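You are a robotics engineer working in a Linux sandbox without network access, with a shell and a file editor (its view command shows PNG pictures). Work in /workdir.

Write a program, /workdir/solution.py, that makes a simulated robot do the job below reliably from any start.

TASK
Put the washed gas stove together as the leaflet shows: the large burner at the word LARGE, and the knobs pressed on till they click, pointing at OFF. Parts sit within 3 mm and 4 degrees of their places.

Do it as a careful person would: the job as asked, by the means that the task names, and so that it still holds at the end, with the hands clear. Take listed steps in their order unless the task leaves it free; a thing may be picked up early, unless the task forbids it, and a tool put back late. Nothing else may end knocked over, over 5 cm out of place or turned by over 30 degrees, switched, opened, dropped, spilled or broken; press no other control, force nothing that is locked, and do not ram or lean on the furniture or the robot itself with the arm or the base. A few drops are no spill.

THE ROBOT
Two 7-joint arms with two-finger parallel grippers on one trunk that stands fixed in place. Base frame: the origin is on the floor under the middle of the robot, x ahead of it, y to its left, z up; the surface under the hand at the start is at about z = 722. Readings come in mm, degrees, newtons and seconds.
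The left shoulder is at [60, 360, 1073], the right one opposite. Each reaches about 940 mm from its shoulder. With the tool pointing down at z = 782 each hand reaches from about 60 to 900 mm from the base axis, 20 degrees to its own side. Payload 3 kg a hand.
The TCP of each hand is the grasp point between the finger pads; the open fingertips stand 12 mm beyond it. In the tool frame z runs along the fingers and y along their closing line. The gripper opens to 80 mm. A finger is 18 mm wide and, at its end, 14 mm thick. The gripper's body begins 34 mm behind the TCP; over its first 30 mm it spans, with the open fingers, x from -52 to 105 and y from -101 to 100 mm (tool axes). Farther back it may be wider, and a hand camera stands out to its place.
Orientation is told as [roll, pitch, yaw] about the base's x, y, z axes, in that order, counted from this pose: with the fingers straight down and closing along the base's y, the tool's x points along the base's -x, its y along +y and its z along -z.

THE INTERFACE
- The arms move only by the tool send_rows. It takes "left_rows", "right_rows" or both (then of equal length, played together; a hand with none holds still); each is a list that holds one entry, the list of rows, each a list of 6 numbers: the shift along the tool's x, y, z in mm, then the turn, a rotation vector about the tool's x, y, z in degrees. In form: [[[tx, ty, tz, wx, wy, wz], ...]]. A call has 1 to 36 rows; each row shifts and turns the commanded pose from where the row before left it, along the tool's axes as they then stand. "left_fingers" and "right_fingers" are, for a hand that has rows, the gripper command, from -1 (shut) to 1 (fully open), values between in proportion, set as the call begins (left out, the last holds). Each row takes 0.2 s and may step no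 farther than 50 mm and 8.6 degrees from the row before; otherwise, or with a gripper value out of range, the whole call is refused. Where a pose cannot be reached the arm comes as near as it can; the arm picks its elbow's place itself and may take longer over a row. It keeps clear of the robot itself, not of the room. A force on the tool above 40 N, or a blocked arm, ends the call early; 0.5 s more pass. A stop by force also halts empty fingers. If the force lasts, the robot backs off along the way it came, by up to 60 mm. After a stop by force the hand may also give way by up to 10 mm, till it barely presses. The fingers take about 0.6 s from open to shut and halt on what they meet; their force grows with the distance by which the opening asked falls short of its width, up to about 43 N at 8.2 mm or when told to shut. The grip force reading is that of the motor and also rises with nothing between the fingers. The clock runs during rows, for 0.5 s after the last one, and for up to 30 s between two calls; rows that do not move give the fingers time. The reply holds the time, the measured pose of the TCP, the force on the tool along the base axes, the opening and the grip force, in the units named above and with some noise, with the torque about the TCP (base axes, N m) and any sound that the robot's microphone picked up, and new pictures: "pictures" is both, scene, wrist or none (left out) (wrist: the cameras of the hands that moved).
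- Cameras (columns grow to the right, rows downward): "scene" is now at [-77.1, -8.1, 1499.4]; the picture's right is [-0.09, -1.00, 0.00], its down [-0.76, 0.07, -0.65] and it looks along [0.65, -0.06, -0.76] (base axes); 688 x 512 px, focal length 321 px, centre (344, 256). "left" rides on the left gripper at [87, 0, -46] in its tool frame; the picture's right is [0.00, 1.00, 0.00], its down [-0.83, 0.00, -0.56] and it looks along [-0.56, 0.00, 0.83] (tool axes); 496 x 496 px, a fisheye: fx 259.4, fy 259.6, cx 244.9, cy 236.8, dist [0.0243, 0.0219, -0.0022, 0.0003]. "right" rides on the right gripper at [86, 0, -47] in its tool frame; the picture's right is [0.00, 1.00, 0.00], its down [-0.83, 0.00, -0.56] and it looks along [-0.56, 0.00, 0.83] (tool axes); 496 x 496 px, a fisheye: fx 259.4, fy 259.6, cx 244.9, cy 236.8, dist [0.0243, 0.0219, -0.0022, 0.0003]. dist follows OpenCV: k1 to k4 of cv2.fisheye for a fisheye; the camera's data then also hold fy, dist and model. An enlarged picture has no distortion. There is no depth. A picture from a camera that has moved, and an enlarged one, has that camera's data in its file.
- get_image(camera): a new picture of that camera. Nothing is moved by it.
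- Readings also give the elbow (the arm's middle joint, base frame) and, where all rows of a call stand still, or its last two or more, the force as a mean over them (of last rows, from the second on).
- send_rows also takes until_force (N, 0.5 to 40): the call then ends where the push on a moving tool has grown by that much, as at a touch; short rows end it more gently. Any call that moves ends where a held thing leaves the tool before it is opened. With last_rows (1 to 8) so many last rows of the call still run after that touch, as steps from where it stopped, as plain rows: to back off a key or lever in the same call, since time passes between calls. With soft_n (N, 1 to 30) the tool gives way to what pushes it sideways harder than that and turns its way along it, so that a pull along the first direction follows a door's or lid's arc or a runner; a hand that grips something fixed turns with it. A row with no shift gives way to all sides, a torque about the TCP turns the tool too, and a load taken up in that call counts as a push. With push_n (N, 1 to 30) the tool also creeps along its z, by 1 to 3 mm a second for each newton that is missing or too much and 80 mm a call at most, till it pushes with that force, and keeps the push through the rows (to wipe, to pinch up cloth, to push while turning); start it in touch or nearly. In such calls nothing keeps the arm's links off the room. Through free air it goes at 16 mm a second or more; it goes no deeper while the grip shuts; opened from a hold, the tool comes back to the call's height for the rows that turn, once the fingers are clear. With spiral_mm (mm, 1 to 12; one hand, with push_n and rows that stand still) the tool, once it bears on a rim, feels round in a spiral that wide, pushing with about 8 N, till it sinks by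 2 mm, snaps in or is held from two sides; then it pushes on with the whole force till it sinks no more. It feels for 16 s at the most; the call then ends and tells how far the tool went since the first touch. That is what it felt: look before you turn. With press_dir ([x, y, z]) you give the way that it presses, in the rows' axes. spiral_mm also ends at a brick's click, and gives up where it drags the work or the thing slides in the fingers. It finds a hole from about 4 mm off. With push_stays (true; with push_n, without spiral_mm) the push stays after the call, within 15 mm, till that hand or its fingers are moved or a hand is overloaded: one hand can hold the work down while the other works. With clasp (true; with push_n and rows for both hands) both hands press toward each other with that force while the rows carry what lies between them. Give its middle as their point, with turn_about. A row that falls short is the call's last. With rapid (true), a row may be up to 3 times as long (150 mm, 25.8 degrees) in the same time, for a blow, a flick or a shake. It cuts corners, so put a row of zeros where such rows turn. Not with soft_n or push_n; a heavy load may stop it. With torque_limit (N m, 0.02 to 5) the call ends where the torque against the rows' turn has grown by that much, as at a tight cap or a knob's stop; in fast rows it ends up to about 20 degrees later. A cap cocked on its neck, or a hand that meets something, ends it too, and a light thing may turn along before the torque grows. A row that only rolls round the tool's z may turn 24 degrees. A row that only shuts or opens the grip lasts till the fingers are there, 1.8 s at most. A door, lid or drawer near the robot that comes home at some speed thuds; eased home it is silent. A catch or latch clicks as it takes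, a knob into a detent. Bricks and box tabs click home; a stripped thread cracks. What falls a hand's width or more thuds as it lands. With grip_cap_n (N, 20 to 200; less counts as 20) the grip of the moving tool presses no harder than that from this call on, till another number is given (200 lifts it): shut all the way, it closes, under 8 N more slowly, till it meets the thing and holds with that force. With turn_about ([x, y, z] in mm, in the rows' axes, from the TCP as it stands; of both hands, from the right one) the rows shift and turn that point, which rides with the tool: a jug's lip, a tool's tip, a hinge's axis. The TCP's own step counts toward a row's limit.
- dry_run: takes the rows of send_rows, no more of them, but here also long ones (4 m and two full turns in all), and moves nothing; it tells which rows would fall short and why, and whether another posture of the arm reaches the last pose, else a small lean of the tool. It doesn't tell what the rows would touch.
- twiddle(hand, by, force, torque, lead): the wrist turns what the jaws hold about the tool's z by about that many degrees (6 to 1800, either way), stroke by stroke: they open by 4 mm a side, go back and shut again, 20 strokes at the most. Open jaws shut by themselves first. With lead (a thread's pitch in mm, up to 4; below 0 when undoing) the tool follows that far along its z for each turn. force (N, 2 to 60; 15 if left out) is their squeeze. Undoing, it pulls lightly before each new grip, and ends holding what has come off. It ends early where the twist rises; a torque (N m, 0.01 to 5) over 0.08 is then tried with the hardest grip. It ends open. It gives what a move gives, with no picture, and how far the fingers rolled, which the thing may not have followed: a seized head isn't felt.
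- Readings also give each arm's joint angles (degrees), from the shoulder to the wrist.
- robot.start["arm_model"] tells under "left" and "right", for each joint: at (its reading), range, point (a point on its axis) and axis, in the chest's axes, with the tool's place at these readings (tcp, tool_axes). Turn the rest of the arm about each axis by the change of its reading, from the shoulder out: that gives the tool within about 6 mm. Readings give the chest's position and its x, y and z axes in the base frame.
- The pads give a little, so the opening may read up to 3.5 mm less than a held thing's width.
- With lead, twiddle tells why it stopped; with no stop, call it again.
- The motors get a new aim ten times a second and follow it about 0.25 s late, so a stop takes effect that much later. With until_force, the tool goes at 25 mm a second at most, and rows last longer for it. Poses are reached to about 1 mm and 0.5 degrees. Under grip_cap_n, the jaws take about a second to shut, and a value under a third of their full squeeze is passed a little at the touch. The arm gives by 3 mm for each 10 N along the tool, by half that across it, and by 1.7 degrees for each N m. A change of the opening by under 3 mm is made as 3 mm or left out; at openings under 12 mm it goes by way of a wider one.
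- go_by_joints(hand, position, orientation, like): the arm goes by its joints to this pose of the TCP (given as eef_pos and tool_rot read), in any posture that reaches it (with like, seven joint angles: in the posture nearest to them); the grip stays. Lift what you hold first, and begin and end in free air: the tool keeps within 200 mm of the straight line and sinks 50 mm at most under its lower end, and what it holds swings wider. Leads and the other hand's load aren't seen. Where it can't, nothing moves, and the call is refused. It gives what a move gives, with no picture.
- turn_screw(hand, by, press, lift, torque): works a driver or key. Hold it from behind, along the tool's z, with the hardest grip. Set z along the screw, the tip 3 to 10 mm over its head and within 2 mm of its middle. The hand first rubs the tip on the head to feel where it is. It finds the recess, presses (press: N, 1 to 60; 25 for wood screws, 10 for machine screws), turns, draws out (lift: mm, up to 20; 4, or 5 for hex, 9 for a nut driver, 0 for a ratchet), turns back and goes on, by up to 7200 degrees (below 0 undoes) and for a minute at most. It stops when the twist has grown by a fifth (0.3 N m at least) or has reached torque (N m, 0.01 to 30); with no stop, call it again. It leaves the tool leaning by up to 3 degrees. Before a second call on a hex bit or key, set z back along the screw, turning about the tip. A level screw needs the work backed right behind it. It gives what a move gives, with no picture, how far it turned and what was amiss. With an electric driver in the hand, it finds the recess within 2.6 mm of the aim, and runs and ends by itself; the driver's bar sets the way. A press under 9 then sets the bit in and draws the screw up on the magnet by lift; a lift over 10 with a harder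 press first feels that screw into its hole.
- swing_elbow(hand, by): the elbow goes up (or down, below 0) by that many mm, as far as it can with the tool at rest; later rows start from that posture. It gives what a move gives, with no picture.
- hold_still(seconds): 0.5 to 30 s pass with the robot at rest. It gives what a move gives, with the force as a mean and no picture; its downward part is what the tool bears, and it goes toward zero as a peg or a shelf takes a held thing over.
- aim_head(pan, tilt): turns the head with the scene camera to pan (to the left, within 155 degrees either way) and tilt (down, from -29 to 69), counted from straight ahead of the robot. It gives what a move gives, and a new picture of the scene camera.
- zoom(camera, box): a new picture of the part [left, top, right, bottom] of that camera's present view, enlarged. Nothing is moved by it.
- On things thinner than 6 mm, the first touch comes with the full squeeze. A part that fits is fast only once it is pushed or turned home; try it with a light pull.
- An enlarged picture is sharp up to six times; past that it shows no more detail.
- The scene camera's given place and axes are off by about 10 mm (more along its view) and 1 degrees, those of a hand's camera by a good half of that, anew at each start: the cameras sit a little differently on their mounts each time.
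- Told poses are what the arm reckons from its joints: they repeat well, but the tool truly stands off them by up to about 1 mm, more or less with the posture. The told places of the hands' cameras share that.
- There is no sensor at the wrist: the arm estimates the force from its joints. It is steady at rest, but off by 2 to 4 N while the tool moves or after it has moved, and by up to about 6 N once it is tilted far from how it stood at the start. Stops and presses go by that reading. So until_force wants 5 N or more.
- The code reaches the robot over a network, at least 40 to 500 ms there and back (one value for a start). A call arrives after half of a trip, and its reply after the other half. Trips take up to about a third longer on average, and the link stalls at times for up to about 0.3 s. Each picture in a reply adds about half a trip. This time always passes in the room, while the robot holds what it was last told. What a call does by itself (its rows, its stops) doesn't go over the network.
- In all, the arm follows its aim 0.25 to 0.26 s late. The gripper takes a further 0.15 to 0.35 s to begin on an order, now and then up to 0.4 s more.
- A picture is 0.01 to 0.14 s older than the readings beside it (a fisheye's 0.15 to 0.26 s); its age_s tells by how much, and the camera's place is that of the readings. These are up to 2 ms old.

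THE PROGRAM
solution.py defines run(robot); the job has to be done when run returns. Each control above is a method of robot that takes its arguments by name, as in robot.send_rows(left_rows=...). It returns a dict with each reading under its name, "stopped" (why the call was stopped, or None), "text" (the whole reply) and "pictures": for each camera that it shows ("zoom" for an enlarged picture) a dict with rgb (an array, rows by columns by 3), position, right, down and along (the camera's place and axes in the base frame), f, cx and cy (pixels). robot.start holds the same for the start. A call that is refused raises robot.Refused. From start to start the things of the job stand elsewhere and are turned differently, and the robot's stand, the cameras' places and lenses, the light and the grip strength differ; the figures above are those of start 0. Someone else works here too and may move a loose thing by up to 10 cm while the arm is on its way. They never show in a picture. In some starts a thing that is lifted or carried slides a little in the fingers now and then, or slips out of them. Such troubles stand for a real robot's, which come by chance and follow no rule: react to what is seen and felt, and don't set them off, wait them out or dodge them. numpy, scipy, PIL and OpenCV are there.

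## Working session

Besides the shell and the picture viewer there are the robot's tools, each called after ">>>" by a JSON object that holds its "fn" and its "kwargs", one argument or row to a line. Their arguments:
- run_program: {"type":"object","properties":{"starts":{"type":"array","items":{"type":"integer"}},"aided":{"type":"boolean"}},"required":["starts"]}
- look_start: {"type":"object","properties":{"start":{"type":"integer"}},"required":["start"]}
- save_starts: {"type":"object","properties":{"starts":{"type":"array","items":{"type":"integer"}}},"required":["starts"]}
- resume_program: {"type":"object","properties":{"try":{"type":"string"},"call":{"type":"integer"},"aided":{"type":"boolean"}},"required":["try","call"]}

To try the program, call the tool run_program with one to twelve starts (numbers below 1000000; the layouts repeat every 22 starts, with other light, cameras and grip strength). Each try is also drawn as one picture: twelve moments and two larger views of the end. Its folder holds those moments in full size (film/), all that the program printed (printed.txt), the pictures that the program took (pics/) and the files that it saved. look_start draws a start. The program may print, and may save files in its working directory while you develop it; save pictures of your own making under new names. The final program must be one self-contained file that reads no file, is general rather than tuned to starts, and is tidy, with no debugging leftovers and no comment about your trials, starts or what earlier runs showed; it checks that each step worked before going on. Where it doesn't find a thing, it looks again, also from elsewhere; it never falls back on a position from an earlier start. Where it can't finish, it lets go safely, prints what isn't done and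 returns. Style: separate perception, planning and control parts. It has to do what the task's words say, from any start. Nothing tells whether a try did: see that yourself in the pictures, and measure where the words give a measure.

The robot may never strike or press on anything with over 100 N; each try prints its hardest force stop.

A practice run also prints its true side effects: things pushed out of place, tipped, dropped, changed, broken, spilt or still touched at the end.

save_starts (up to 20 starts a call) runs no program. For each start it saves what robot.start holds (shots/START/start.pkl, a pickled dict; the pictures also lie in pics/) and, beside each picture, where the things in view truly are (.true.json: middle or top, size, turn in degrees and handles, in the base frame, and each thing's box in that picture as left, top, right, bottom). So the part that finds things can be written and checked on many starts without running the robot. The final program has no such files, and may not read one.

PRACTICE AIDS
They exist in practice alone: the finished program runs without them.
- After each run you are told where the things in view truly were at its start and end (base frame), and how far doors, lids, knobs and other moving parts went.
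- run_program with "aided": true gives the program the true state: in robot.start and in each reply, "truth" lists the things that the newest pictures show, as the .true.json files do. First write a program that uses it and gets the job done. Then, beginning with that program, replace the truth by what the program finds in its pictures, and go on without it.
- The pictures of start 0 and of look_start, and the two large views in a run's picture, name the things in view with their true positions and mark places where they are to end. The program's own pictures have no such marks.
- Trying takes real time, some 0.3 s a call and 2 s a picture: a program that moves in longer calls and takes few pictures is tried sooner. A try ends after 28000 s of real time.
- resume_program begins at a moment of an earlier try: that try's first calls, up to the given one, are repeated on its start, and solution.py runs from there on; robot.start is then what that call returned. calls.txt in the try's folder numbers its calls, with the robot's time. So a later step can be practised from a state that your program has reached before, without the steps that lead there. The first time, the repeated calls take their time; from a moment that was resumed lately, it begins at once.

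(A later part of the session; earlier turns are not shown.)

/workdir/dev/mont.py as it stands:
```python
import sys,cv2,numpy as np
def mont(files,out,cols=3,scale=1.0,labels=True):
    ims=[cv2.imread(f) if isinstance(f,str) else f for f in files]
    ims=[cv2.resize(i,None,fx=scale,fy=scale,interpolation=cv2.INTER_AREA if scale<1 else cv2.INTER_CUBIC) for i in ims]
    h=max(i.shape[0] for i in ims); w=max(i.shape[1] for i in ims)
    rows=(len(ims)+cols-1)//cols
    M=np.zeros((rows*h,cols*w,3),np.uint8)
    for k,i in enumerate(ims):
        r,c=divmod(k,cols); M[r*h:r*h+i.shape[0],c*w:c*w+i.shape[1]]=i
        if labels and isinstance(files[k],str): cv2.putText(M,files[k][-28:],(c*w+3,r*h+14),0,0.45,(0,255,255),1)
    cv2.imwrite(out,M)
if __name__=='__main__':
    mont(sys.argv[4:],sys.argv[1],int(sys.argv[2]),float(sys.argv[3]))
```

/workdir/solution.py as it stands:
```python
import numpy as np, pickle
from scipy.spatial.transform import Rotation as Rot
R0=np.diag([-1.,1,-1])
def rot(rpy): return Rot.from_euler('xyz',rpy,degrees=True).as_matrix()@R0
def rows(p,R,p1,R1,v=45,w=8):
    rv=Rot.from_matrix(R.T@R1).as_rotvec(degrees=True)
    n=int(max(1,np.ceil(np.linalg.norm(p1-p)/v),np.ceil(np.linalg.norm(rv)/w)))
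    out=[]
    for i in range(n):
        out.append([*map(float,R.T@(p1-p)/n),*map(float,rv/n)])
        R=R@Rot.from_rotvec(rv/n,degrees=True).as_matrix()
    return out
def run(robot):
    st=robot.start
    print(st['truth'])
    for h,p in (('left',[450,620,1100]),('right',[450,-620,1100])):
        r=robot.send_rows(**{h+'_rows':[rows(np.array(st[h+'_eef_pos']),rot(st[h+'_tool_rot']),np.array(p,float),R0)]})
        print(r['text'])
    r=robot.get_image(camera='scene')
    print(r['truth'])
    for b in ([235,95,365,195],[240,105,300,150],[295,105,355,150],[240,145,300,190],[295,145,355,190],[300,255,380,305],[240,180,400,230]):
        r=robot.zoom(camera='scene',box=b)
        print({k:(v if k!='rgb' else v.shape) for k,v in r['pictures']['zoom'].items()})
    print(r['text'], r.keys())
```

```bash
cd /workdir; ls runs/004_start0 runs/004_start0/*/; cat runs/004_start0/calls.txt; cut -c1-300 runs/004_start0/printed.txt | head -50; python3 dev/mont.py dev/m0.png 2 1 runs/004_start0/pics/00[3-8]*.png
```

```text
runs/004_start0:
calls.txt
film
film.png
pics
printed.txt
solution.py

runs/004_start0/film/:
00_0s.png
01_0s.png
02_7s.png
03_7s.png
04_7s.png
05_7s.png
06_7s.png
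07_7s.png
08_7s.png
09_7s.png
10_9s.png
11_9s.png

runs/004_start0/pics/:
000_left.json
000_left.png
000_right.json
000_right.png
000_scene.json
000_scene.png
004_scene.json
004_scene.png
005_zoom.json
005_zoom.png
006_zoom.json
006_zoom.png
007_zoom.json
007_zoom.png
008_zoom.json
008_zoom.png
009_zoom.json
009_zoom.png
010_zoom.json
010_zoom.png
011_zoom.json
011_zoom.png
1 4.0 s send_rows
2 6.8 s send_rows
3 7.0 s get_image
4 7.2 s zoom
5 7.5 s zoom
6 7.7 s zoom
7 8.0 s zoom
8 8.2 s zoom
9 8.4 s zoom
10 8.7 s zoom
[{'name': 'drip pan', 'centre': [380.0, 336.0, 729.0], 'size': [151.0, 151.0, 14.0], 'yaw': -90.0, 'tilt': 0, 'foot_top_z': [722.0, 736.0]}, {'name': 'large burner base', 'centre': [799.0, 230.0, 738.0], 'size': [68.0, 68.0, 33.0], 'yaw': -93.0, 'tilt': 0, 'foot_top_z': [722.0, 755.0]}, {'name': 'la
t: 4.0
left_eef_pos: [450.2, 618.8, 1100.2]
left_tool_rot: [0.0, 0.0, 0.0]
left_wrist_force: [-0.8, -0.4, 1.0]
left_wrist_torque: [-0.04, -0.13, -0.07]
left_opening: 80.0
left_gripper_force: 0.0
left_joint angles: [-6.9, -16.5, -24.8, 130.5, -7.6, 64.7, -27.4]
left_elbow: [38.0, 392.0, 1396.8]
right_eef_pos: [436.0, -310.3, 1050.6]
right_tool_rot: [0.0, 0.0, 0.0]
right_wrist_force: [0.5, 0.3, 0.2]
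right_wrist_torque: [-0.02, 0.02, -0.07]
right_opening: 80.0
right_gripper_force: 0.1
right_joint angles: [2.6, -28.6, 4.7, 150.3, 2.6, 58.2, 5.3]
right_elbow: [-19.0, -357.1, 1390.0]
left joints allow a turn about the tool's z of: [220.0, -150.0]
chest position: [-0.2, -0.0, 1073.0]
chest axes: [[1.0, 0.0, 0.0], [0.0, 1.0, 0.0], [0.0, 0.0, 1.0]]
head pan, tilt: [-5.3, 49.5]
t: 6.8
left_eef_pos: [450.1, 618.7, 1100.2]
left_tool_rot: [0.0, 0.0, 0.0]
left_wrist_force: [-1.0, -0.8, 0.8]
left_wrist_torque: [0.0, -0.12, -0.06]
left_opening: 80.0
left_gripper_force: 0.0
left_joint angles: [-6.9, -16.5, -24.8, 130.5, -7.6, 64.7, -27.4]
left_elbow: [38.0, 392.0, 1396.8]
right_eef_pos: [449.7, -619.3, 1099.6]
right_tool_rot: [0.0, 0.0, 0.0]
right_wrist_force: [-0.5, -0.2, 1.0]
right_wrist_torque: [0.0, -0.22, 0.01]
right_opening: 80.0
right_gripper_force: 0.0
right_joint angles: [-11.6, -15.9, -20.5, 130.6, -6.1, 64.5, -28.7]
right_elbow: [41.8, -386.2, 1398.0]
right joints allow a turn about the tool's z of: [150.0, -220.0]
chest position: [-0.2, -0.1, 1073.0]
chest axes: [[1.0, 0.0, 0.0], [0.0, 1.0, 0.0], [0.0, 0.0, 1.0]]
head pan, tilt: [-5.3, 49.5]
[{'name': 'drip pan', 'centre': [380.0, 336.0, 729.0], 'size': [151.0, 151.0, 14.0], 'yaw': -90.0, 'tilt': 0, 'foot_top_z': [722.0, 736.0]}, {'name': 'large burner base', 'centre': [799.0, 230.0, 738.0], 'size': [68.0, 68.0, 33.0], 'yaw': -93.0, 'tilt': 0, 'foot_top_z': [722.0, 755.0]}, {'name': 'la
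{'position': array([ -77.1,   -8. , 1499.4]), 'right': array([-0.0919, -0.9958,  0.    ]), 'down': array([-0.757 ,  0.0699, -0.6497]), 'along': array([ 0.6469, -0.0597, -0.7602]), 'f': 1644.0, 'cx': 569.3, 'cy': 824.3, 'age_s': 0.097, 'rgb': (512, 688, 3)}
{'position': array([ -77.1,   -8. , 1499.4]), 'right': array([-0.0919, -0.9958,  0.    ]), 'down': array([-0.757 ,  0.0699, -0.6497]), 'along': array([ 0.6469, -0.0597, -0.7602]), 'f': 3653.4, 'cx': 1186.0, 'cy': 1718.0, 'age_s': 0.08, 'rgb': (512, 688, 3)}
{'position': array([ -77.1,   -8.1, 1499.4]), 'right': array([-0.0919, -0.9958,  0.    ]), 'down': array([-0.757 ,  0.0699, -0.6497]), 'along': array([ 0.6469, -0.0597, -0.7602]), 'f': 3653.4, 'cx': 560.2, 'cy': 1718.0, 'age_s': 0.106, 'rgb': (512, 688, 3)}
{'position': array([ -77.1,   -8.1, 1499.4]), 'right': array([-0.0919, -0.9958,  0.    ]), 'down': array([-0.757 ,  0.0699, -0.6497]), 'along': array([ 0.6469, -0.0597, -0.7602]), 'f': 3653.4, 'cx': 1186.0, 'cy': 1262.9, 'age_s': 0.079, 'rgb': (512, 688, 3)}
{'position': array([ -77.1,   -8.1, 1499.4]), 'right': array([-0.0919, -0.9958,  0.    ]), 'down': array([-0.757 ,  0.0699, -0.6497]), 'along': array([ 0.6469, -0.0597, -0.7602]), 'f': 3653.4, 'cx': 560.2, 'cy': 1262.9, 'age_s': 0.095, 'rgb': (512, 688, 3)}
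{'position': array([ -77.1,   -8.1, 1499.4]), 'right': array([-0.0919, -0.9958,  0.    ]), 'down': array([-0.757 ,  0.0699, -0.6497]), 'along': array([ 0.6469, -0.0597, -0.7602]), 'f': 2761.4, 'cx': 378.4, 'cy': 49.6, 'age_s': 0.102, 'rgb': (512, 688, 3)}
```

View /workdir/dev/m0.png

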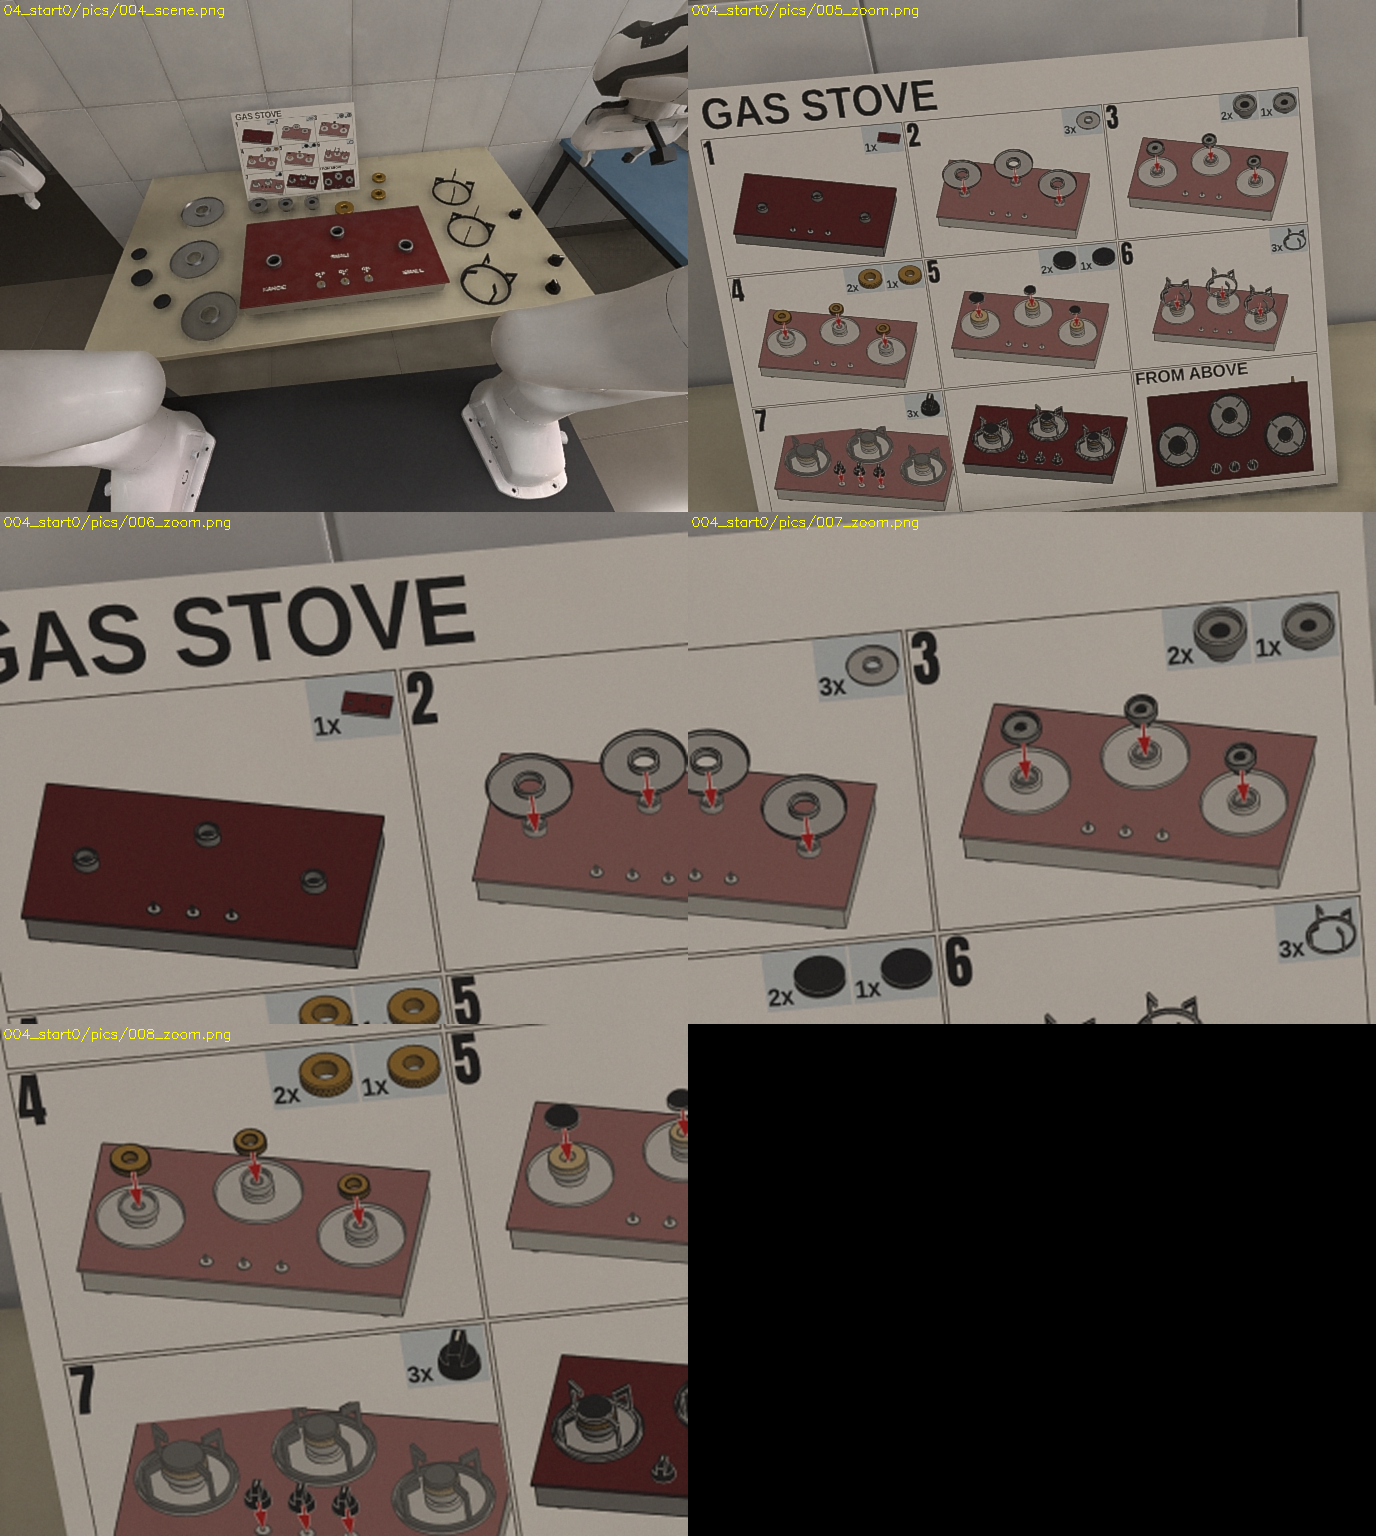

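```bash
cd /workdir; python3 dev/mont.py dev/m0.png 2 1 runs/004_start0/pics/009*.png runs/004_start0/pics/01*.png
```

```text
(no output)
```

View /workdir/dev/m0.png

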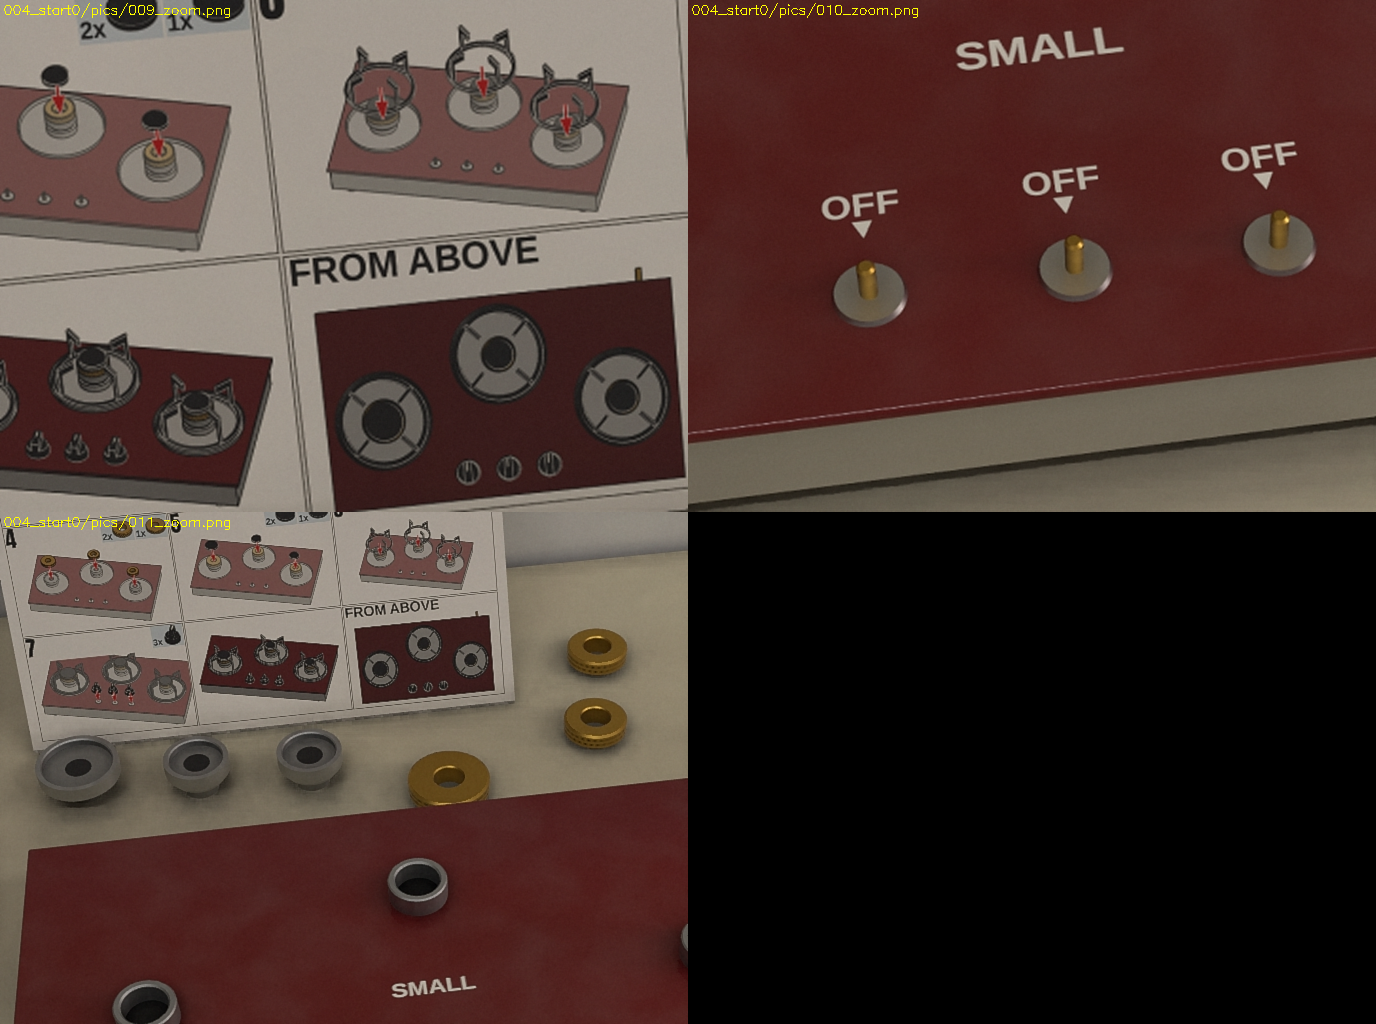

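```bash
cd /workdir; python3 - <<'E'
import json,pickle,numpy as np
for s in range(22):
    th={}
    for c in ['scene','left','right']:
        d=json.load(open(f'shots/{s}/pics/000_{c}.true.json'))
        for t in d['things']: th[(t['name'],tuple(t['centre']))]=t
    out=[]
    for t in th.values():
        c=np.array(t['centre'])
        rl=np.hypot(c[0]-60,c[1]-360); rr=np.hypot(c[0]-60,c[1]+360)
        if min(rl,rr)>785: out.append((min(rl,rr),f"{t['name'].replace('burner ','').replace('flame ','').replace('small','s').replace('large','L').replace('pan support','sup').replace('drip ','')}({c[0]:.0f},{c[1]:.0f}){'L' if rl<rr else 'R'}{min(rl,rr):.0f}"))
    print(s,t['foot_top_z'][0],' '.join(o[1] for o in sorted(out,reverse=True)))
E
python3 - <<'E'
import sys; sys.path.insert(0,'/workdir/dev')
from mont import *
import os; os.chdir('/workdir')
mont([f'shots/{s}/pics/000_{c}.png' for s,c in [(18,'left'),(19,'left'),(9,'left'),(12,'right'),(7,'right'),(15,'right')]],'dev/m0.png',3)
E
```

```text
0 722.0 s ring(921,-224)R872 s base(792,39)L799
1 727.0 sup(952,-593)R922 s ring(924,-353)R864 L ring(880,-170)R842 s base(824,-64)R819 s base(807,30)L817 s ring(871,-274)R816 pan(865,338)L805 L base(823,145)L793
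2 712.0 s ring(885,76)L873 sup(869,-173)R830
3 728.0 pan(902,291)L845 L base(828,109)L808 s base(787,17)L804
4 715.0 pan(936,299)L878 s base(823,-1)R843 s cap(864,496)L815 s base(818,83)L807 L base(838,171)L801
5 712.0 sup(906,-355)R846 pan(877,394)L818
6 718.0 pan(928,416)L870
7 711.0 sup(933,-326)R874 pan(867,609)L845 s ring(838,-96)R822 L ring(811,83)L800
8 728.0 
9 716.0 sup(913,-455)R858 s ring(889,-291)R832 s base(796,-10)R815 s base(855,253)L802
10 720.0 
11 711.0 L base(883,313)L824 s base(820,72)L813 pan(850,497)L802 L ring(783,-40)R791
12 729.0 s ring(921,-288)R864
13 713.0 s ring(841,64)L835 pan(745,792)L810
14 729.0 pan(976,381)L916 s base(954,236)L903 s base(877,1)L892 L base(897,123)L870 s cap(862,479)L811 L ring(830,-131)R803
15 720.0 s base(984,110)L957 pan(982,342)L922 s base(889,45)L887 L ring(891,-474)R839 L base(854,166)L817 sup(814,-662)R812 s ring(858,-221)R810
16 711.0 sup(914,-400)R855 s ring(843,-219)R796
17 717.0 sup(943,-236)R892
18 721.0 
19 727.0 pan(902,329)L843 L base(820,93)L806 s base(768,-8)R791
20 716.0 sup(905,-358)R845 s ring(876,-221)R828 L ring(808,45)L812 pan(814,632)L802 s ring(820,-134)R793
21 720.0 sup(935,-331)R875 L ring(785,23)L799
```

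View /workdir/dev/m0.png

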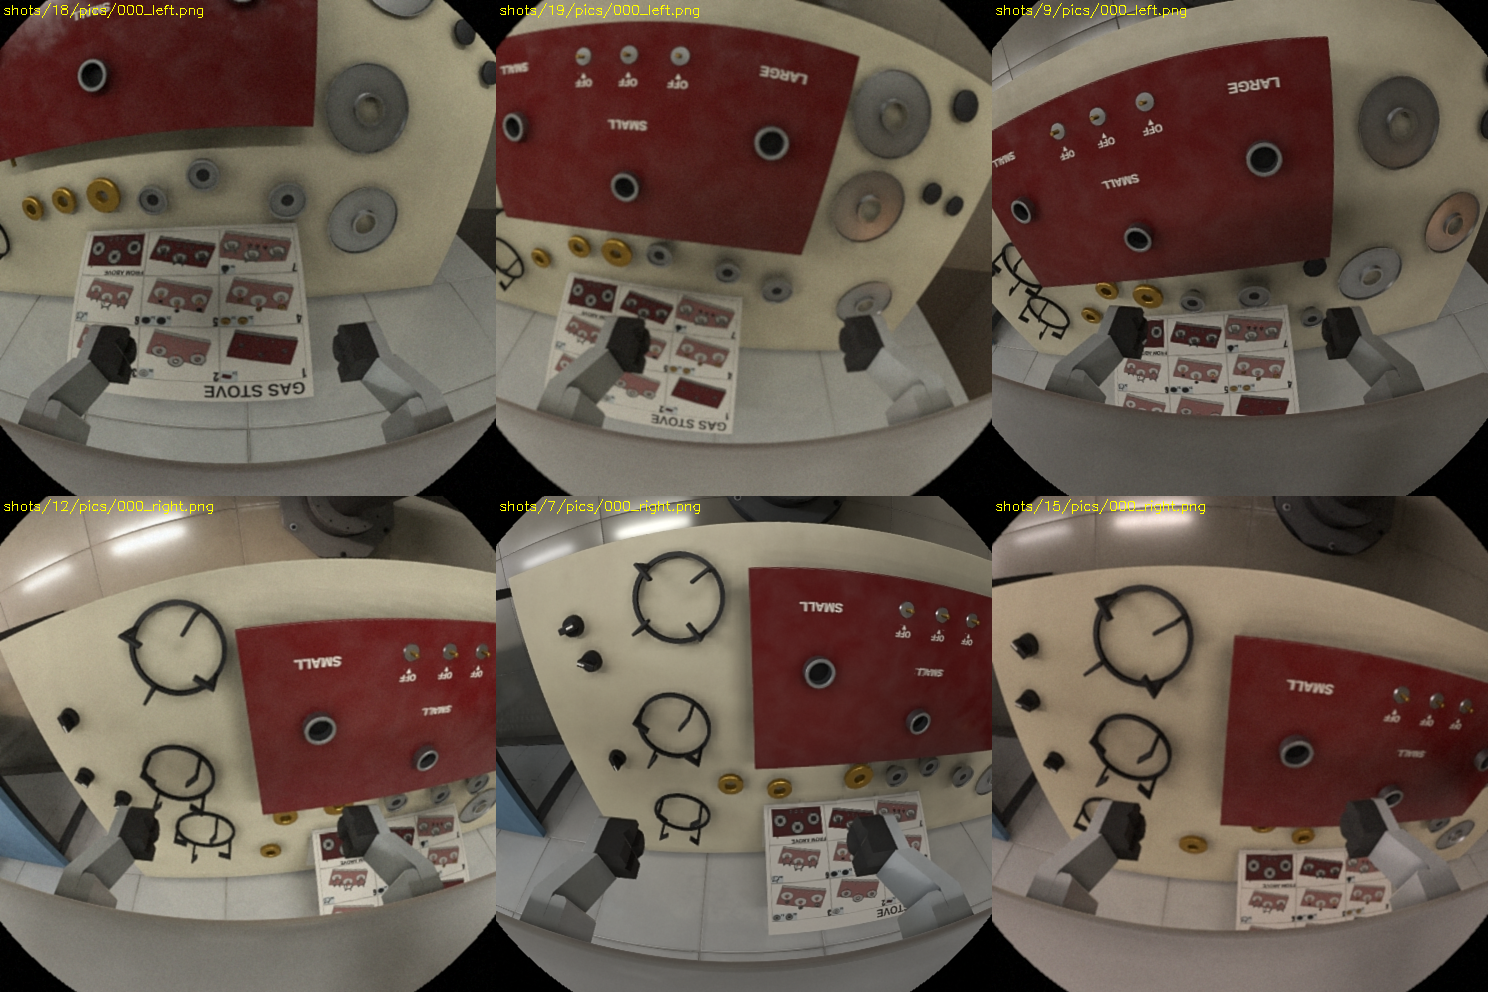

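>>> {"fn": "save_starts", "kwargs": {
  "starts": [22,23,31,44,53]
}}

```text
shots/22: start.pkl, pics/000_scene.true.json, pics/000_right.true.json, pics/000_left.true.json
shots/23: start.pkl, pics/000_scene.true.json, pics/000_right.true.json, pics/000_left.true.json
shots/31: start.pkl, pics/000_scene.true.json, pics/000_right.true.json, pics/000_left.true.json
shots/44: start.pkl, pics/000_scene.true.json, pics/000_right.true.json, pics/000_left.true.json
shots/53: start.pkl, pics/000_scene.true.json, pics/000_right.true.json, pics/000_left.true.json
```

```bash
cd /workdir; python3 - <<'E'
import json,pickle,numpy as np
for s in [0,22,44,1,23,9,31,53]:
    d=json.load(open(f'shots/{s}/pics/000_scene.true.json'))
    st=pickle.load(open(f'shots/{s}/start.pkl','rb'))
    print(s,[t['centre'] for t in d['things'][:4]],st['left_eef_pos'],st['pictures']['scene']['f'],[st['pictures']['left'][k] for k in('f','cx','cy','dist')], st['pictures']['left']['position']-st['left_eef_pos'])
E
```

```text
0 [[380.0, 336.0, 729.0], [799.0, 230.0, 738.0], [763.0, -74.0, 730.0], [529.0, 562.0, 730.0]] [620.0, 108.9, 1043.3] 321.1 [259.4, 244.9, 236.8, array([ 0.0243,  0.0219, -0.0022,  0.0003])] [-86.5   0.1  46.1]
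22 [[380.0, 336.0, 727.0], [799.0, 230.0, 736.0], [763.0, -74.0, 728.0], [529.0, 562.0, 728.0]] [582.0, 154.8, 1087.6] 318.3 [259.4, 244.9, 236.8, array([ 0.0243,  0.0219, -0.0022,  0.0003])] [-85.2   0.2  47. ]
44 [[380.0, 336.0, 734.0], [799.0, 230.0, 743.0], [763.0, -74.0, 735.0], [529.0, 562.0, 735.0]] [524.7, 100.4, 1089.7] 341.7 [259.4, 244.9, 236.8, array([ 0.0243,  0.0219, -0.0022,  0.0003])] [-84.7   0.4  47.2]
1 [[440.0, 188.0, 734.0], [823.0, 145.0, 743.0], [880.0, -170.0, 735.0], [471.0, 360.0, 735.0]] [542.3, 108.1, 1105.8] 334.1 [259.4, 244.9, 236.8, array([ 0.0243,  0.0219, -0.0022,  0.0003])] [-84.5   0.   47.3]
23 [[382.0, 229.0, 729.0], [765.0, 186.0, 738.0], [823.0, -129.0, 730.0], [414.0, 401.0, 730.0]] [552.9, 130.0, 1100.5] 261.4 [259.4, 244.9, 236.8, array([ 0.0243,  0.0219, -0.0022,  0.0003])] [-84.4   0.1  47. ]
9 [[431.0, 334.0, 723.0], [773.0, 116.0, 732.0], [800.0, -111.0, 724.0], [390.0, 541.0, 724.0]] [479.5, 76.3, 1036.1] 269.3 [259.4, 244.9, 236.8, array([ 0.0243,  0.0219, -0.0022,  0.0003])] [-84.7   0.2  46.9]
31 [[431.0, 334.0, 723.0], [773.0, 116.0, 733.0], [800.0, -111.0, 725.0], [390.0, 541.0, 725.0]] [596.5, 145.9, 1023.9] 264.9 [259.4, 244.9, 236.8, array([ 0.0243,  0.0219, -0.0022,  0.0003])] [-84.8   0.6  46.9]
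53 [[431.0, 334.0, 721.0], [773.0, 116.0, 731.0], [800.0, -111.0, 723.0], [390.0, 541.0, 723.0]] [638.8, 118.2, 1062.8] 257.8 [259.4, 244.9, 236.8, array([ 0.0243,  0.0219, -0.0022,  0.0003])] [-84.9   0.   46.9]
```

>>> {"fn": "save_starts", "kwargs": {
  "starts": [36,37,58,59,80,81,102,103,45,67,24,25,26,27,28,29,30,32,33,34]
}}

```text
shots/36: start.pkl, pics/000_scene.true.json, pics/000_right.true.json, pics/000_left.true.json
shots/37: start.pkl, pics/000_scene.true.json, pics/000_right.true.json, pics/000_left.true.json
shots/58: start.pkl, pics/000_scene.true.json, pics/000_right.true.json, pics/000_left.true.json
shots/59: start.pkl, pics/000_scene.true.json, pics/000_right.true.json, pics/000_left.true.json
shots/80: start.pkl, pics/000_scene.true.json, pics/000_right.true.json, pics/000_left.true.json
shots/81: start.pkl, pics/000_scene.true.json, pics/000_right.true.json, pics/000_left.true.json
shots/102: start.pkl, pics/000_scene.true.json, pics/000_right.true.json, pics/000_left.true.json
shots/103: start.pkl, pics/000_scene.true.json, pics/000_right.true.json, pics/000_left.true.json
shots/45: start.pkl, pics/000_scene.true.json, pics/000_right.true.json, pics/000_left.true.json
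shots/67: start.pkl, pics/000_scene.true.json, pics/000_right.true.json, pics/000_left.true.json
shots/24: start.pkl, pics/000_scene.true.json, pics/000_right.true.json, pics/000_left.true.json
shots/25: start.pkl, pics/000_scene.true.json, pics/000_right.true.json, pics/000_left.true.json
shots/26: start.pkl, pics/000_scene.true.json, pics/000_right.true.json, pics/000_left.true.json
shots/27: start.pkl, pics/000_scene.true.json, pics/000_right.true.json, pics/000_left.true.json
shots/28: start.pkl, pics/000_scene.true.json, pics/000_right.true.json, pics/000_left.true.json
shots/29: start.pkl, pics/000_scene.true.json, pics/000_right.true.json, pics/000_left.true.json
shots/30: start.pkl, pics/000_scene.true.json, pics/000_right.true.json, pics/000_left.true.json
shots/32: start.pkl, pics/000_scene.true.json, pics/000_right.true.json, pics/000_left.true.json
shots/33: start.pkl, pics/000_scene.true.json, pics/000_right.true.json, pics/000_left.true.json
shots/34: start.pkl, pics/000_scene.true.json, pics/000_right.true.json, pics/000_left.true.json
```

>>> {"fn": "save_starts", "kwargs": {
  "starts": [35,38,39,40,41,42,43,46,47,48,49,50,51,52,54,55,56,57,60,61]
}}

```text
shots/35: start.pkl, pics/000_scene.true.json, pics/000_right.true.json, pics/000_left.true.json
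shots/38: start.pkl, pics/000_scene.true.json, pics/000_right.true.json, pics/000_left.true.json
shots/39: start.pkl, pics/000_scene.true.json, pics/000_right.true.json, pics/000_left.true.json
shots/40: start.pkl, pics/000_scene.true.json, pics/000_right.true.json, pics/000_left.true.json
shots/41: start.pkl, pics/000_scene.true.json, pics/000_right.true.json, pics/000_left.true.json
shots/42: start.pkl, pics/000_scene.true.json, pics/000_right.true.json, pics/000_left.true.json
shots/43: start.pkl, pics/000_scene.true.json, pics/000_right.true.json, pics/000_left.true.json
shots/46: start.pkl, pics/000_scene.true.json, pics/000_right.true.json, pics/000_left.true.json
shots/47: start.pkl, pics/000_scene.true.json, pics/000_right.true.json, pics/000_left.true.json
shots/48: start.pkl, pics/000_scene.true.json, pics/000_right.true.json, pics/000_left.true.json
shots/49: start.pkl, pics/000_scene.true.json, pics/000_right.true.json, pics/000_left.true.json
shots/50: start.pkl, pics/000_scene.true.json, pics/000_right.true.json, pics/000_left.true.json
shots/51: start.pkl, pics/000_scene.true.json, pics/000_right.true.json, pics/000_left.true.json
shots/52: start.pkl, pics/000_scene.true.json, pics/000_right.true.json, pics/000_left.true.json
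shots/54: start.pkl, pics/000_scene.true.json, pics/000_right.true.json, pics/000_left.true.json
shots/55: start.pkl, pics/000_scene.true.json, pics/000_right.true.json, pics/000_left.true.json
shots/56: start.pkl, pics/000_scene.true.json, pics/000_right.true.json, pics/000_left.true.json
shots/57: start.pkl, pics/000_scene.true.json, pics/000_right.true.json, pics/000_left.true.json
shots/60: start.pkl, pics/000_scene.true.json, pics/000_right.true.json, pics/000_left.true.json
shots/61: start.pkl, pics/000_scene.true.json, pics/000_right.true.json, pics/000_left.true.json
```

```bash
cd /workdir; cat > dev/reach.py <<'E'
import json,pickle,numpy as np,os
for s in sorted(map(int,os.listdir('shots')),key=lambda s:(s%22,s)):
    th={}
    for c in ['scene','left','right']:
        d=json.load(open(f'shots/{s}/pics/000_{c}.true.json'))
        for t in d['things']: th[(t['name'],tuple(t['centre']))]=t
    out=[]
    for t in th.values():
        c=np.array(t['centre'])
        if t['name']=='large burner cap': ref=c
        rl=np.hypot(c[0]-60,c[1]-360); rr=np.hypot(c[0]-60,c[1]+360)
        if min(rl,rr)>830: out.append((min(rl,rr),f"{t['name'].replace('burner ','').replace('flame ','').replace('small ','s').replace('large ','L').replace('pan support','sup').replace('drip ','')}{min(rl,rr):.0f}"))
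    print(s%22,s,ref.astype(int),' '.join(o[1] for o in sorted(out,reverse=True)))
E
python3 dev/reach.py
```

```text
0 0 [529 562 730] sring872
0 22 [529 562 728] sring872
0 44 [529 562 735] sring872
1 1 [471 360 735] sup922 sring864 Lring842
1 23 [414 401 730] sup856
1 45 [414 401 721] sup856
1 67 [397 499 727] 
2 2 [367 820 721] sring873 sup830
2 24 [367 820 723] sring873 sup830
2 46 [367 820 720] sring873 sup830
3 3 [622 464 736] pan845
3 25 [678 508 721] pan898 Lbase850 sbase838
3 47 [622 464 737] pan845
4 4 [578 597 723] pan878 sbase843
4 26 [578 597 723] pan878 sbase843
4 48 [578 597 733] pan878 sbase843
5 5 [587 551 720] sup846
5 27 [587 551 733] sup846
5 49 [587 551 729] sup846
6 6 [381 609 726] pan870
6 28 [381 609 737] pan870
6 50 [381 609 737] pan870
7 7 [526 743 719] sup874 pan845
7 29 [526 743 728] sup874 pan845
7 51 [526 743 723] sup874 pan845
8 8 [275 452 737] 
8 30 [276 452 732] 
8 52 [275 452 736] 
9 9 [390 541 724] sup858 sring832
9 31 [390 541 725] sup858 sring832
9 53 [390 541 723] sup858 sring832
10 10 [391 720 729] 
10 32 [391 720 734] 
10 54 [391 720 727] 
11 11 [521 657 719] 
11 33 [489 812 721] 
11 55 [489 812 728] 
12 12 [328 524 737] sring864
12 34 [328 524 719] sring864
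12 56 [328 524 722] sring864
13 13 [556 964 721] sring835
13 35 [606 614 736] sring834
13 57 [606 614 731] sring834
14 14 [566 570 737] pan916 sbase903 sbase892 Lbase870
14 36 [566 570 736] pan916 sbase903 sbase892 Lbase870
14 58 [508 530 726] pan858 sbase852
14 80 [566 570 723] pan916 sbase903 sbase892 Lbase870
14 102 [508 530 734] pan858 sbase852
15 15 [600 505 728] sbase957 pan922 sbase887 Lring839
15 37 [600 505 722] sbase957 pan923 sbase887 Lring838
15 59 [600 505 737] sbase957 pan922 sbase887 Lring839
15 81 [600 505 735] sbase957 pan923 sbase887 Lring838
15 103 [600 505 736] sbase957 pan923 sbase887 Lring838
16 16 [326 641 720] sup855
16 38 [326 641 721] sup855
16 60 [326 641 737] sup855
17 17 [546 438 725] sup892
17 39 [545 439 729] sup892
17 61 [546 438 721] sup892
18 18 [321 550 729] 
18 40 [321 550 735] 
19 19 [417 416 735] pan843
19 41 [417 416 728] pan843
20 20 [645 710 725] sup845
20 42 [645 710 729] sup845
21 21 [691 652 728] sup875
21 43 [691 652 728] sup875
```

```bash
cd /workdir; cat > dev/xlib.py <<'E'
import numpy as np, pickle, json, cv2
from scipy.spatial.transform import Rotation as Rot
R0=np.diag([-1.,1,-1])
def rot(rpy): return Rot.from_euler('xyz',rpy,degrees=True).as_matrix()@R0
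def rpy(R): return Rot.from_matrix(R@R0.T).as_euler('xyz',degrees=True)
def Rz(a): return Rot.from_euler('z',a,degrees=True).as_matrix()
def Ry(a): return Rot.from_euler('y',a,degrees=True).as_matrix()
def Rx(a): return Rot.from_euler('x',a,degrees=True).as_matrix()
def mkrows(p,R,p1,R1,v=45,w=8):
    rv=Rot.from_matrix(R.T@R1).as_rotvec(degrees=True)
    n=int(max(1,np.ceil(np.linalg.norm(p1-p)/v),np.ceil(np.linalg.norm(rv)/w)))
    out=[]
    for i in range(n):
        out.append([*map(float,R.T@(p1-p)/n),*map(float,rv/n)])
        R=R@Rot.from_rotvec(rv/n,degrees=True).as_matrix()
    return out
def project(c,P):
    P=np.asarray(P,float); A=np.array([c['right'],c['down'],c['along']]); q=(P-c['position'])@A.T
    if 'dist' in c:
        r=np.hypot(q[...,0],q[...,1]); th=np.arctan2(r,q[...,2]); k=c['dist']
        d=th*(1+k[0]*th**2+k[1]*th**4+k[2]*th**6+k[3]*th**8)/np.maximum(r,1e-9)
        return np.stack([c['cx']+c['f']*d*q[...,0],c['cy']+c['fy']*d*q[...,1]],-1)
    return np.stack([c['cx']+c['f']*q[...,0]/q[...,2],c['cy']+c['f']*q[...,1]/q[...,2]],-1)
CP=np.array([86.,0,-46.5]); CA=np.array([[0,1,0],[-.8264,0,-.5631],[-.5631,0,.8264]])
class X:
    def __init__(s,robot):
        s.r=robot; s.last=robot.start; s.log=[]; s.fish=robot.start['pictures'].get('left') if 'pictures' in robot.start else None
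    def pose(s,h): return np.array(s.last[h+'_eef_pos'],float),rot(s.last[h+'_tool_rot'])
    def go(s,h,p=None,R=None,v=45,w=8,still=1,f=None,**k):
        p0,R00=s.pose(h); p=p0 if p is None else np.array(p,float); R=R00 if R is None else R
        rows=mkrows(p0,R00,p,R,v,w)+[[0.]*6]*still
        if f is not None: k[h+'_fingers']=f
        while rows:
            s.last=s.r.send_rows(**{h+'_rows':[rows[:36]]},**k); rows=rows[36:]
            if s.last['stopped']: print('STOP',s.last['stopped']); break
        q,Q=s.pose(h)
        print(h,'t',s.last['t'],'at',q,'err',(q-p).round(1),Rot.from_matrix(Q@R.T).as_rotvec(degrees=True).round(2),'F',s.last[h+'_wrist_force'],'T',s.last[h+'_wrist_torque'],'o',s.last[h+'_opening'],s.last[h+'_gripper_force'])
        std=('t:','left_','right_','chest','head','left joints','right joints')
        for l in s.last['text'].split('\n'):
            if not l.startswith(std): print('   >>',l)
        return s.last
    def cam(s,h):
        p,R=s.pose(h); A=CA@R.T
        return dict(position=p+R@CP,right=A[0],down=A[1],along=A[2],f=259.4,fy=259.6,cx=244.9,cy=236.8,dist=[0.0243,0.0219,-0.0022,0.0003])
    def zoom(s,h,P,rad,tag=''):
        c=s.cam(h) if h!='scene' else s.scene
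        u=project(c,P); d=np.linalg.norm(np.array(P)-c['position']); w=c['f']*rad/d
        W,H=(496,496) if h!='scene' else (688,512)
        box=[int(max(0,u[0]-w)),int(max(0,u[1]-w)),int(min(W,u[0]+w)),int(min(H,u[1]+w))]
        r=s.r.zoom(camera=h,box=box); z=r['pictures']['zoom']
        s.log.append(dict(tag=tag,hand=h,box=box,pic=z,pose={k:s.pose(k) for k in('left','right')},truth=r.get('truth')))
        return z
    def image(s,h,tag=''):
        r=s.r.get_image(camera=h); z=r['pictures'][h]
        if h=='scene': s.scene=z
        s.log.append(dict(tag=tag,hand=h,pic=z,pose={k:s.pose(k) for k in('left','right')},truth=r.get('truth')))
        return z
    def save(s): pickle.dump(s.log,open('log.pkl','wb'))
E
cat > dev/e1.py <<'E'
def run(robot):
    x=X(robot)
    def view(h,P,rad,tag,yaw=0,dx=0,z=100):
        R=Rz(yaw)@R0; P=np.array(P,float)
        x.go(h,P+[0,0,z]+Rz(yaw)@[dx,0,0],R)
        x.zoom(h,P,rad,tag)
    x.go('right',[450,-500,1050],R0)
    view('left',[591,419,729],90,'pan top',0,86,130)
    view('left',[591,419,729],90,'pan side',0,-60,110)
    x.zoom('left',[591,419,729],35,'collar')
    x.zoom('left',[529,562,730],40,'Lcap')
    x.zoom('left',[799,230,738],45,'Lbase')
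    x.image('left')
    x.zoom('left',[591,419,729],200,'wide')
    view('left',[799,230,738],45,'Lbase',0,-30,110)
    x.zoom('left',[793,132,738],45,'sbase')
    view('left',[450,0,790],25,'spindle',0,86,60)
    x.image('left')
    x.go('left',[450,500,1050],R0)
    view('right',[400,-453,753],90,'sup top',0,86,130)
    view('right',[400,-453,753],90,'sup side',0,-100,60)
    x.zoom('right',[611,-476,753],90,'sup2')
    x.go('right',[364,-600,880])
    view('right',[364,-636,736],28,'knob top',0,86,100)
    view('right',[364,-636,736],28,'knob side',0,-60,70)
    x.go('right',[450,-200,1050],Rz(90)@R0)
    x.go('left',[450,250,1100],Rz(-90)@Ry(-56)@R0)
    x.image('left')
    x.zoom('left',[450,-200,1110],150,'hand')
    x.zoom('left',[450,-200,1065],70,'hand')
    x.go('right',[450,-200,1050],R0)
    x.zoom('left',[430,-200,1110],150,'hand')
    x.zoom('left',[420,-200,1075],90,'hand')
    x.save()
E
cat dev/xlib.py dev/e1.py > solution.py
```

```text
(no output)
```

>>> {"fn": "run_program", "kwargs": {
  "starts": [0],
  "aided": true
}}

```text
start 0: the program ran to its end; ended at 42 s after 35 calls; force stops 0; side effects: none; picture: runs/008_start0/film.png
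truly, at the start (base frame, mm): drip pan middle [380.0, 336.0, 729.0], turned -90.0 degrees; large burner base middle [799.0, 230.0, 738.0], turned -93.0 degrees; large flame ring middle [763.0, -74.0, 730.0], turned 156.0 degrees; large burner cap middle [529.0, 562.0, 730.0], turned 88.0 degrees; pan support middle [400.0, -453.0, 753.0], turned -147.0 degrees; drip pan middle [591.0, 419.0, 729.0], turned -179.0 degrees; small burner base middle [793.0, 132.0, 738.0], turned -97.0 degrees; small flame ring middle [824.0, -206.0, 730.0], turned -114.0 degrees; small burner cap middle [436.0, 478.0, 730.0], turned -20.0 degrees; pan support middle [611.0, -476.0, 753.0], turned -78.0 degrees; drip pan middle [814.0, 434.0, 729.0], turned 16.0 degrees; small burner base middle [792.0, 39.0, 738.0], turned -96.0 degrees; small flame ring middle [921.0, -224.0, 730.0], turned -14.0 degrees; small burner cap middle [626.0, 600.0, 730.0], turned -106.0 degrees; pan support middle [810.0, -479.0, 753.0], turned -154.0 degrees; stove knob middle [364.0, -636.0, 736.0], turned -96.0 degrees
truly, at the end (base frame, mm): drip pan middle [380.0, 336.0, 729.0], turned -90.0 degrees; large burner base middle [799.0, 230.0, 738.0], turned -93.0 degrees; large flame ring middle [763.0, -74.0, 730.0], turned 156.0 degrees; large burner cap middle [529.0, 562.0, 730.0], turned 88.0 degrees; pan support middle [400.0, -453.0, 753.0], turned -147.0 degrees; drip pan middle [591.0, 419.0, 729.0], turned -179.0 degrees; small burner base middle [793.0, 132.0, 738.0], turned -97.0 degrees; small flame ring middle [824.0, -206.0, 730.0], turned -114.0 degrees; small burner cap middle [436.0, 478.0, 730.0], turned -20.0 degrees; pan support middle [611.0, -476.0, 753.0], turned -78.0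 degrees; drip pan middle [814.0, 434.0, 729.0], turned 16.0 degrees; small burner base middle [792.0, 39.0, 738.0], turned -96.0 degrees; small flame ring middle [921.0, -224.0, 730.0], turned -14.0 degrees; small burner cap middle [626.0, 600.0, 730.0], turned -106.0 degrees; pan support middle [810.0, -479.0, 753.0], turned -154.0 degrees; stove knob middle [364.0, -636.0, 736.0], turned -96.0 degrees
right t 2.0 at [ 449.7 -500.5 1050.1] err [-0.3 -0.5  0.1] [0. 0. 0.] F [-0.5, 0.1, -0.9] T [0.0, -0.17, -0.21] o 80.0 0.1
left t 4.8 at [676.4 419.4 858.4] err [-0.6  0.4 -0.6] [0. 0. 0.] F [0.2, -3.2, -0.7] T [0.18, -0.02, -0.09] o 80.0 0.0
left t 6.8 at [531.1 418.9 839.2] err [ 0.1 -0.1  0.2] [0.  0.  0.1] F [-0.3, -0.2, -1.0] T [0.03, 0.1, -0.04] o 80.0 0.1
left t 10.7 at [768.9 230.  848.4] err [-0.1  0.   0.4] [0. 0. 0.] F [-1.9, -0.5, -0.7] T [-0.1, -0.17, 0.05] o 80.0 0.1
left t 13.6 at [ 5.361e+02 -5.000e-01  8.501e+02] err [ 0.1 -0.5  0.1] [0. 0. 0.] F [-0.8, -0.6, 0.3] T [-0.1, -0.19, -0.07] o 80.0 0.1
left t 17.8 at [ 450.   500.2 1050.2] err [0.  0.2 0.2] [0. 0. 0.] F [-0.8, -2.9, -0.3] T [0.27, 0.04, 0.05] o 80.0 0.0
right t 19.4 at [ 485.9 -452.7  883.9] err [-0.1  0.3  0.9] [0. 0. 0.] F [-0.1, 0.5, 0.5] T [-0.17, -0.13, 0.0] o 80.0 0.0
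right t 24.1 at [ 298.9 -453.1  812.6] err [-1.1 -0.1 -0.4] [0. 0. 0.] F [-0.9, 0.5, 0.7] T [-0.02, -0.17, -0.07] o 80.0 0.0
right t 26.4 at [ 364.3 -600.6  879.9] err [ 0.3 -0.6 -0.1] [0. 0. 0.] F [-0.4, 0.2, 0.9] T [0.03, 0.07, -0.07] o 80.0 0.0
right t 27.9 at [ 451.2 -635.5  835.9] err [ 1.2  0.5 -0.1] [0.  0.1 0. ] F [-0.2, 0.1, 0.5] T [0.02, -0.17, -0.02] o 80.0 0.0
right t 29.8 at [ 303.5 -635.9  805.7] err [-0.5  0.1 -0.3] [ 0.  -0.1  0. ] F [0.1, 0.7, 1.2] T [-0.04, -0.12, -0.1] o 80.0 0.0
right t 33.4 at [ 450.3 -199.7 1049.4] err [ 0.3  0.3 -0.6] [-0.1 -0.   0.1] F [-0.2, 1.0, 0.5] T [-0.18, -0.12, -0.01] o 80.0 0.0
left t 36.9 at [ 449.5  249.  1099.5] err [-0.5 -1.  -0.5] [-0.1  -0.06  0.08] F [-0.6, -0.6, -1.6] T [-0.14, -0.25, -0.29] o 80.0 0.0
right t 41.0 at [ 450.2 -200.2 1050.6] err [ 0.2 -0.2  0.6] [0.1 0.  0.1] F [-0.3, 0.5, -0.5] T [-0.12, -0.09, -0.07] o 80.0 0.0
```

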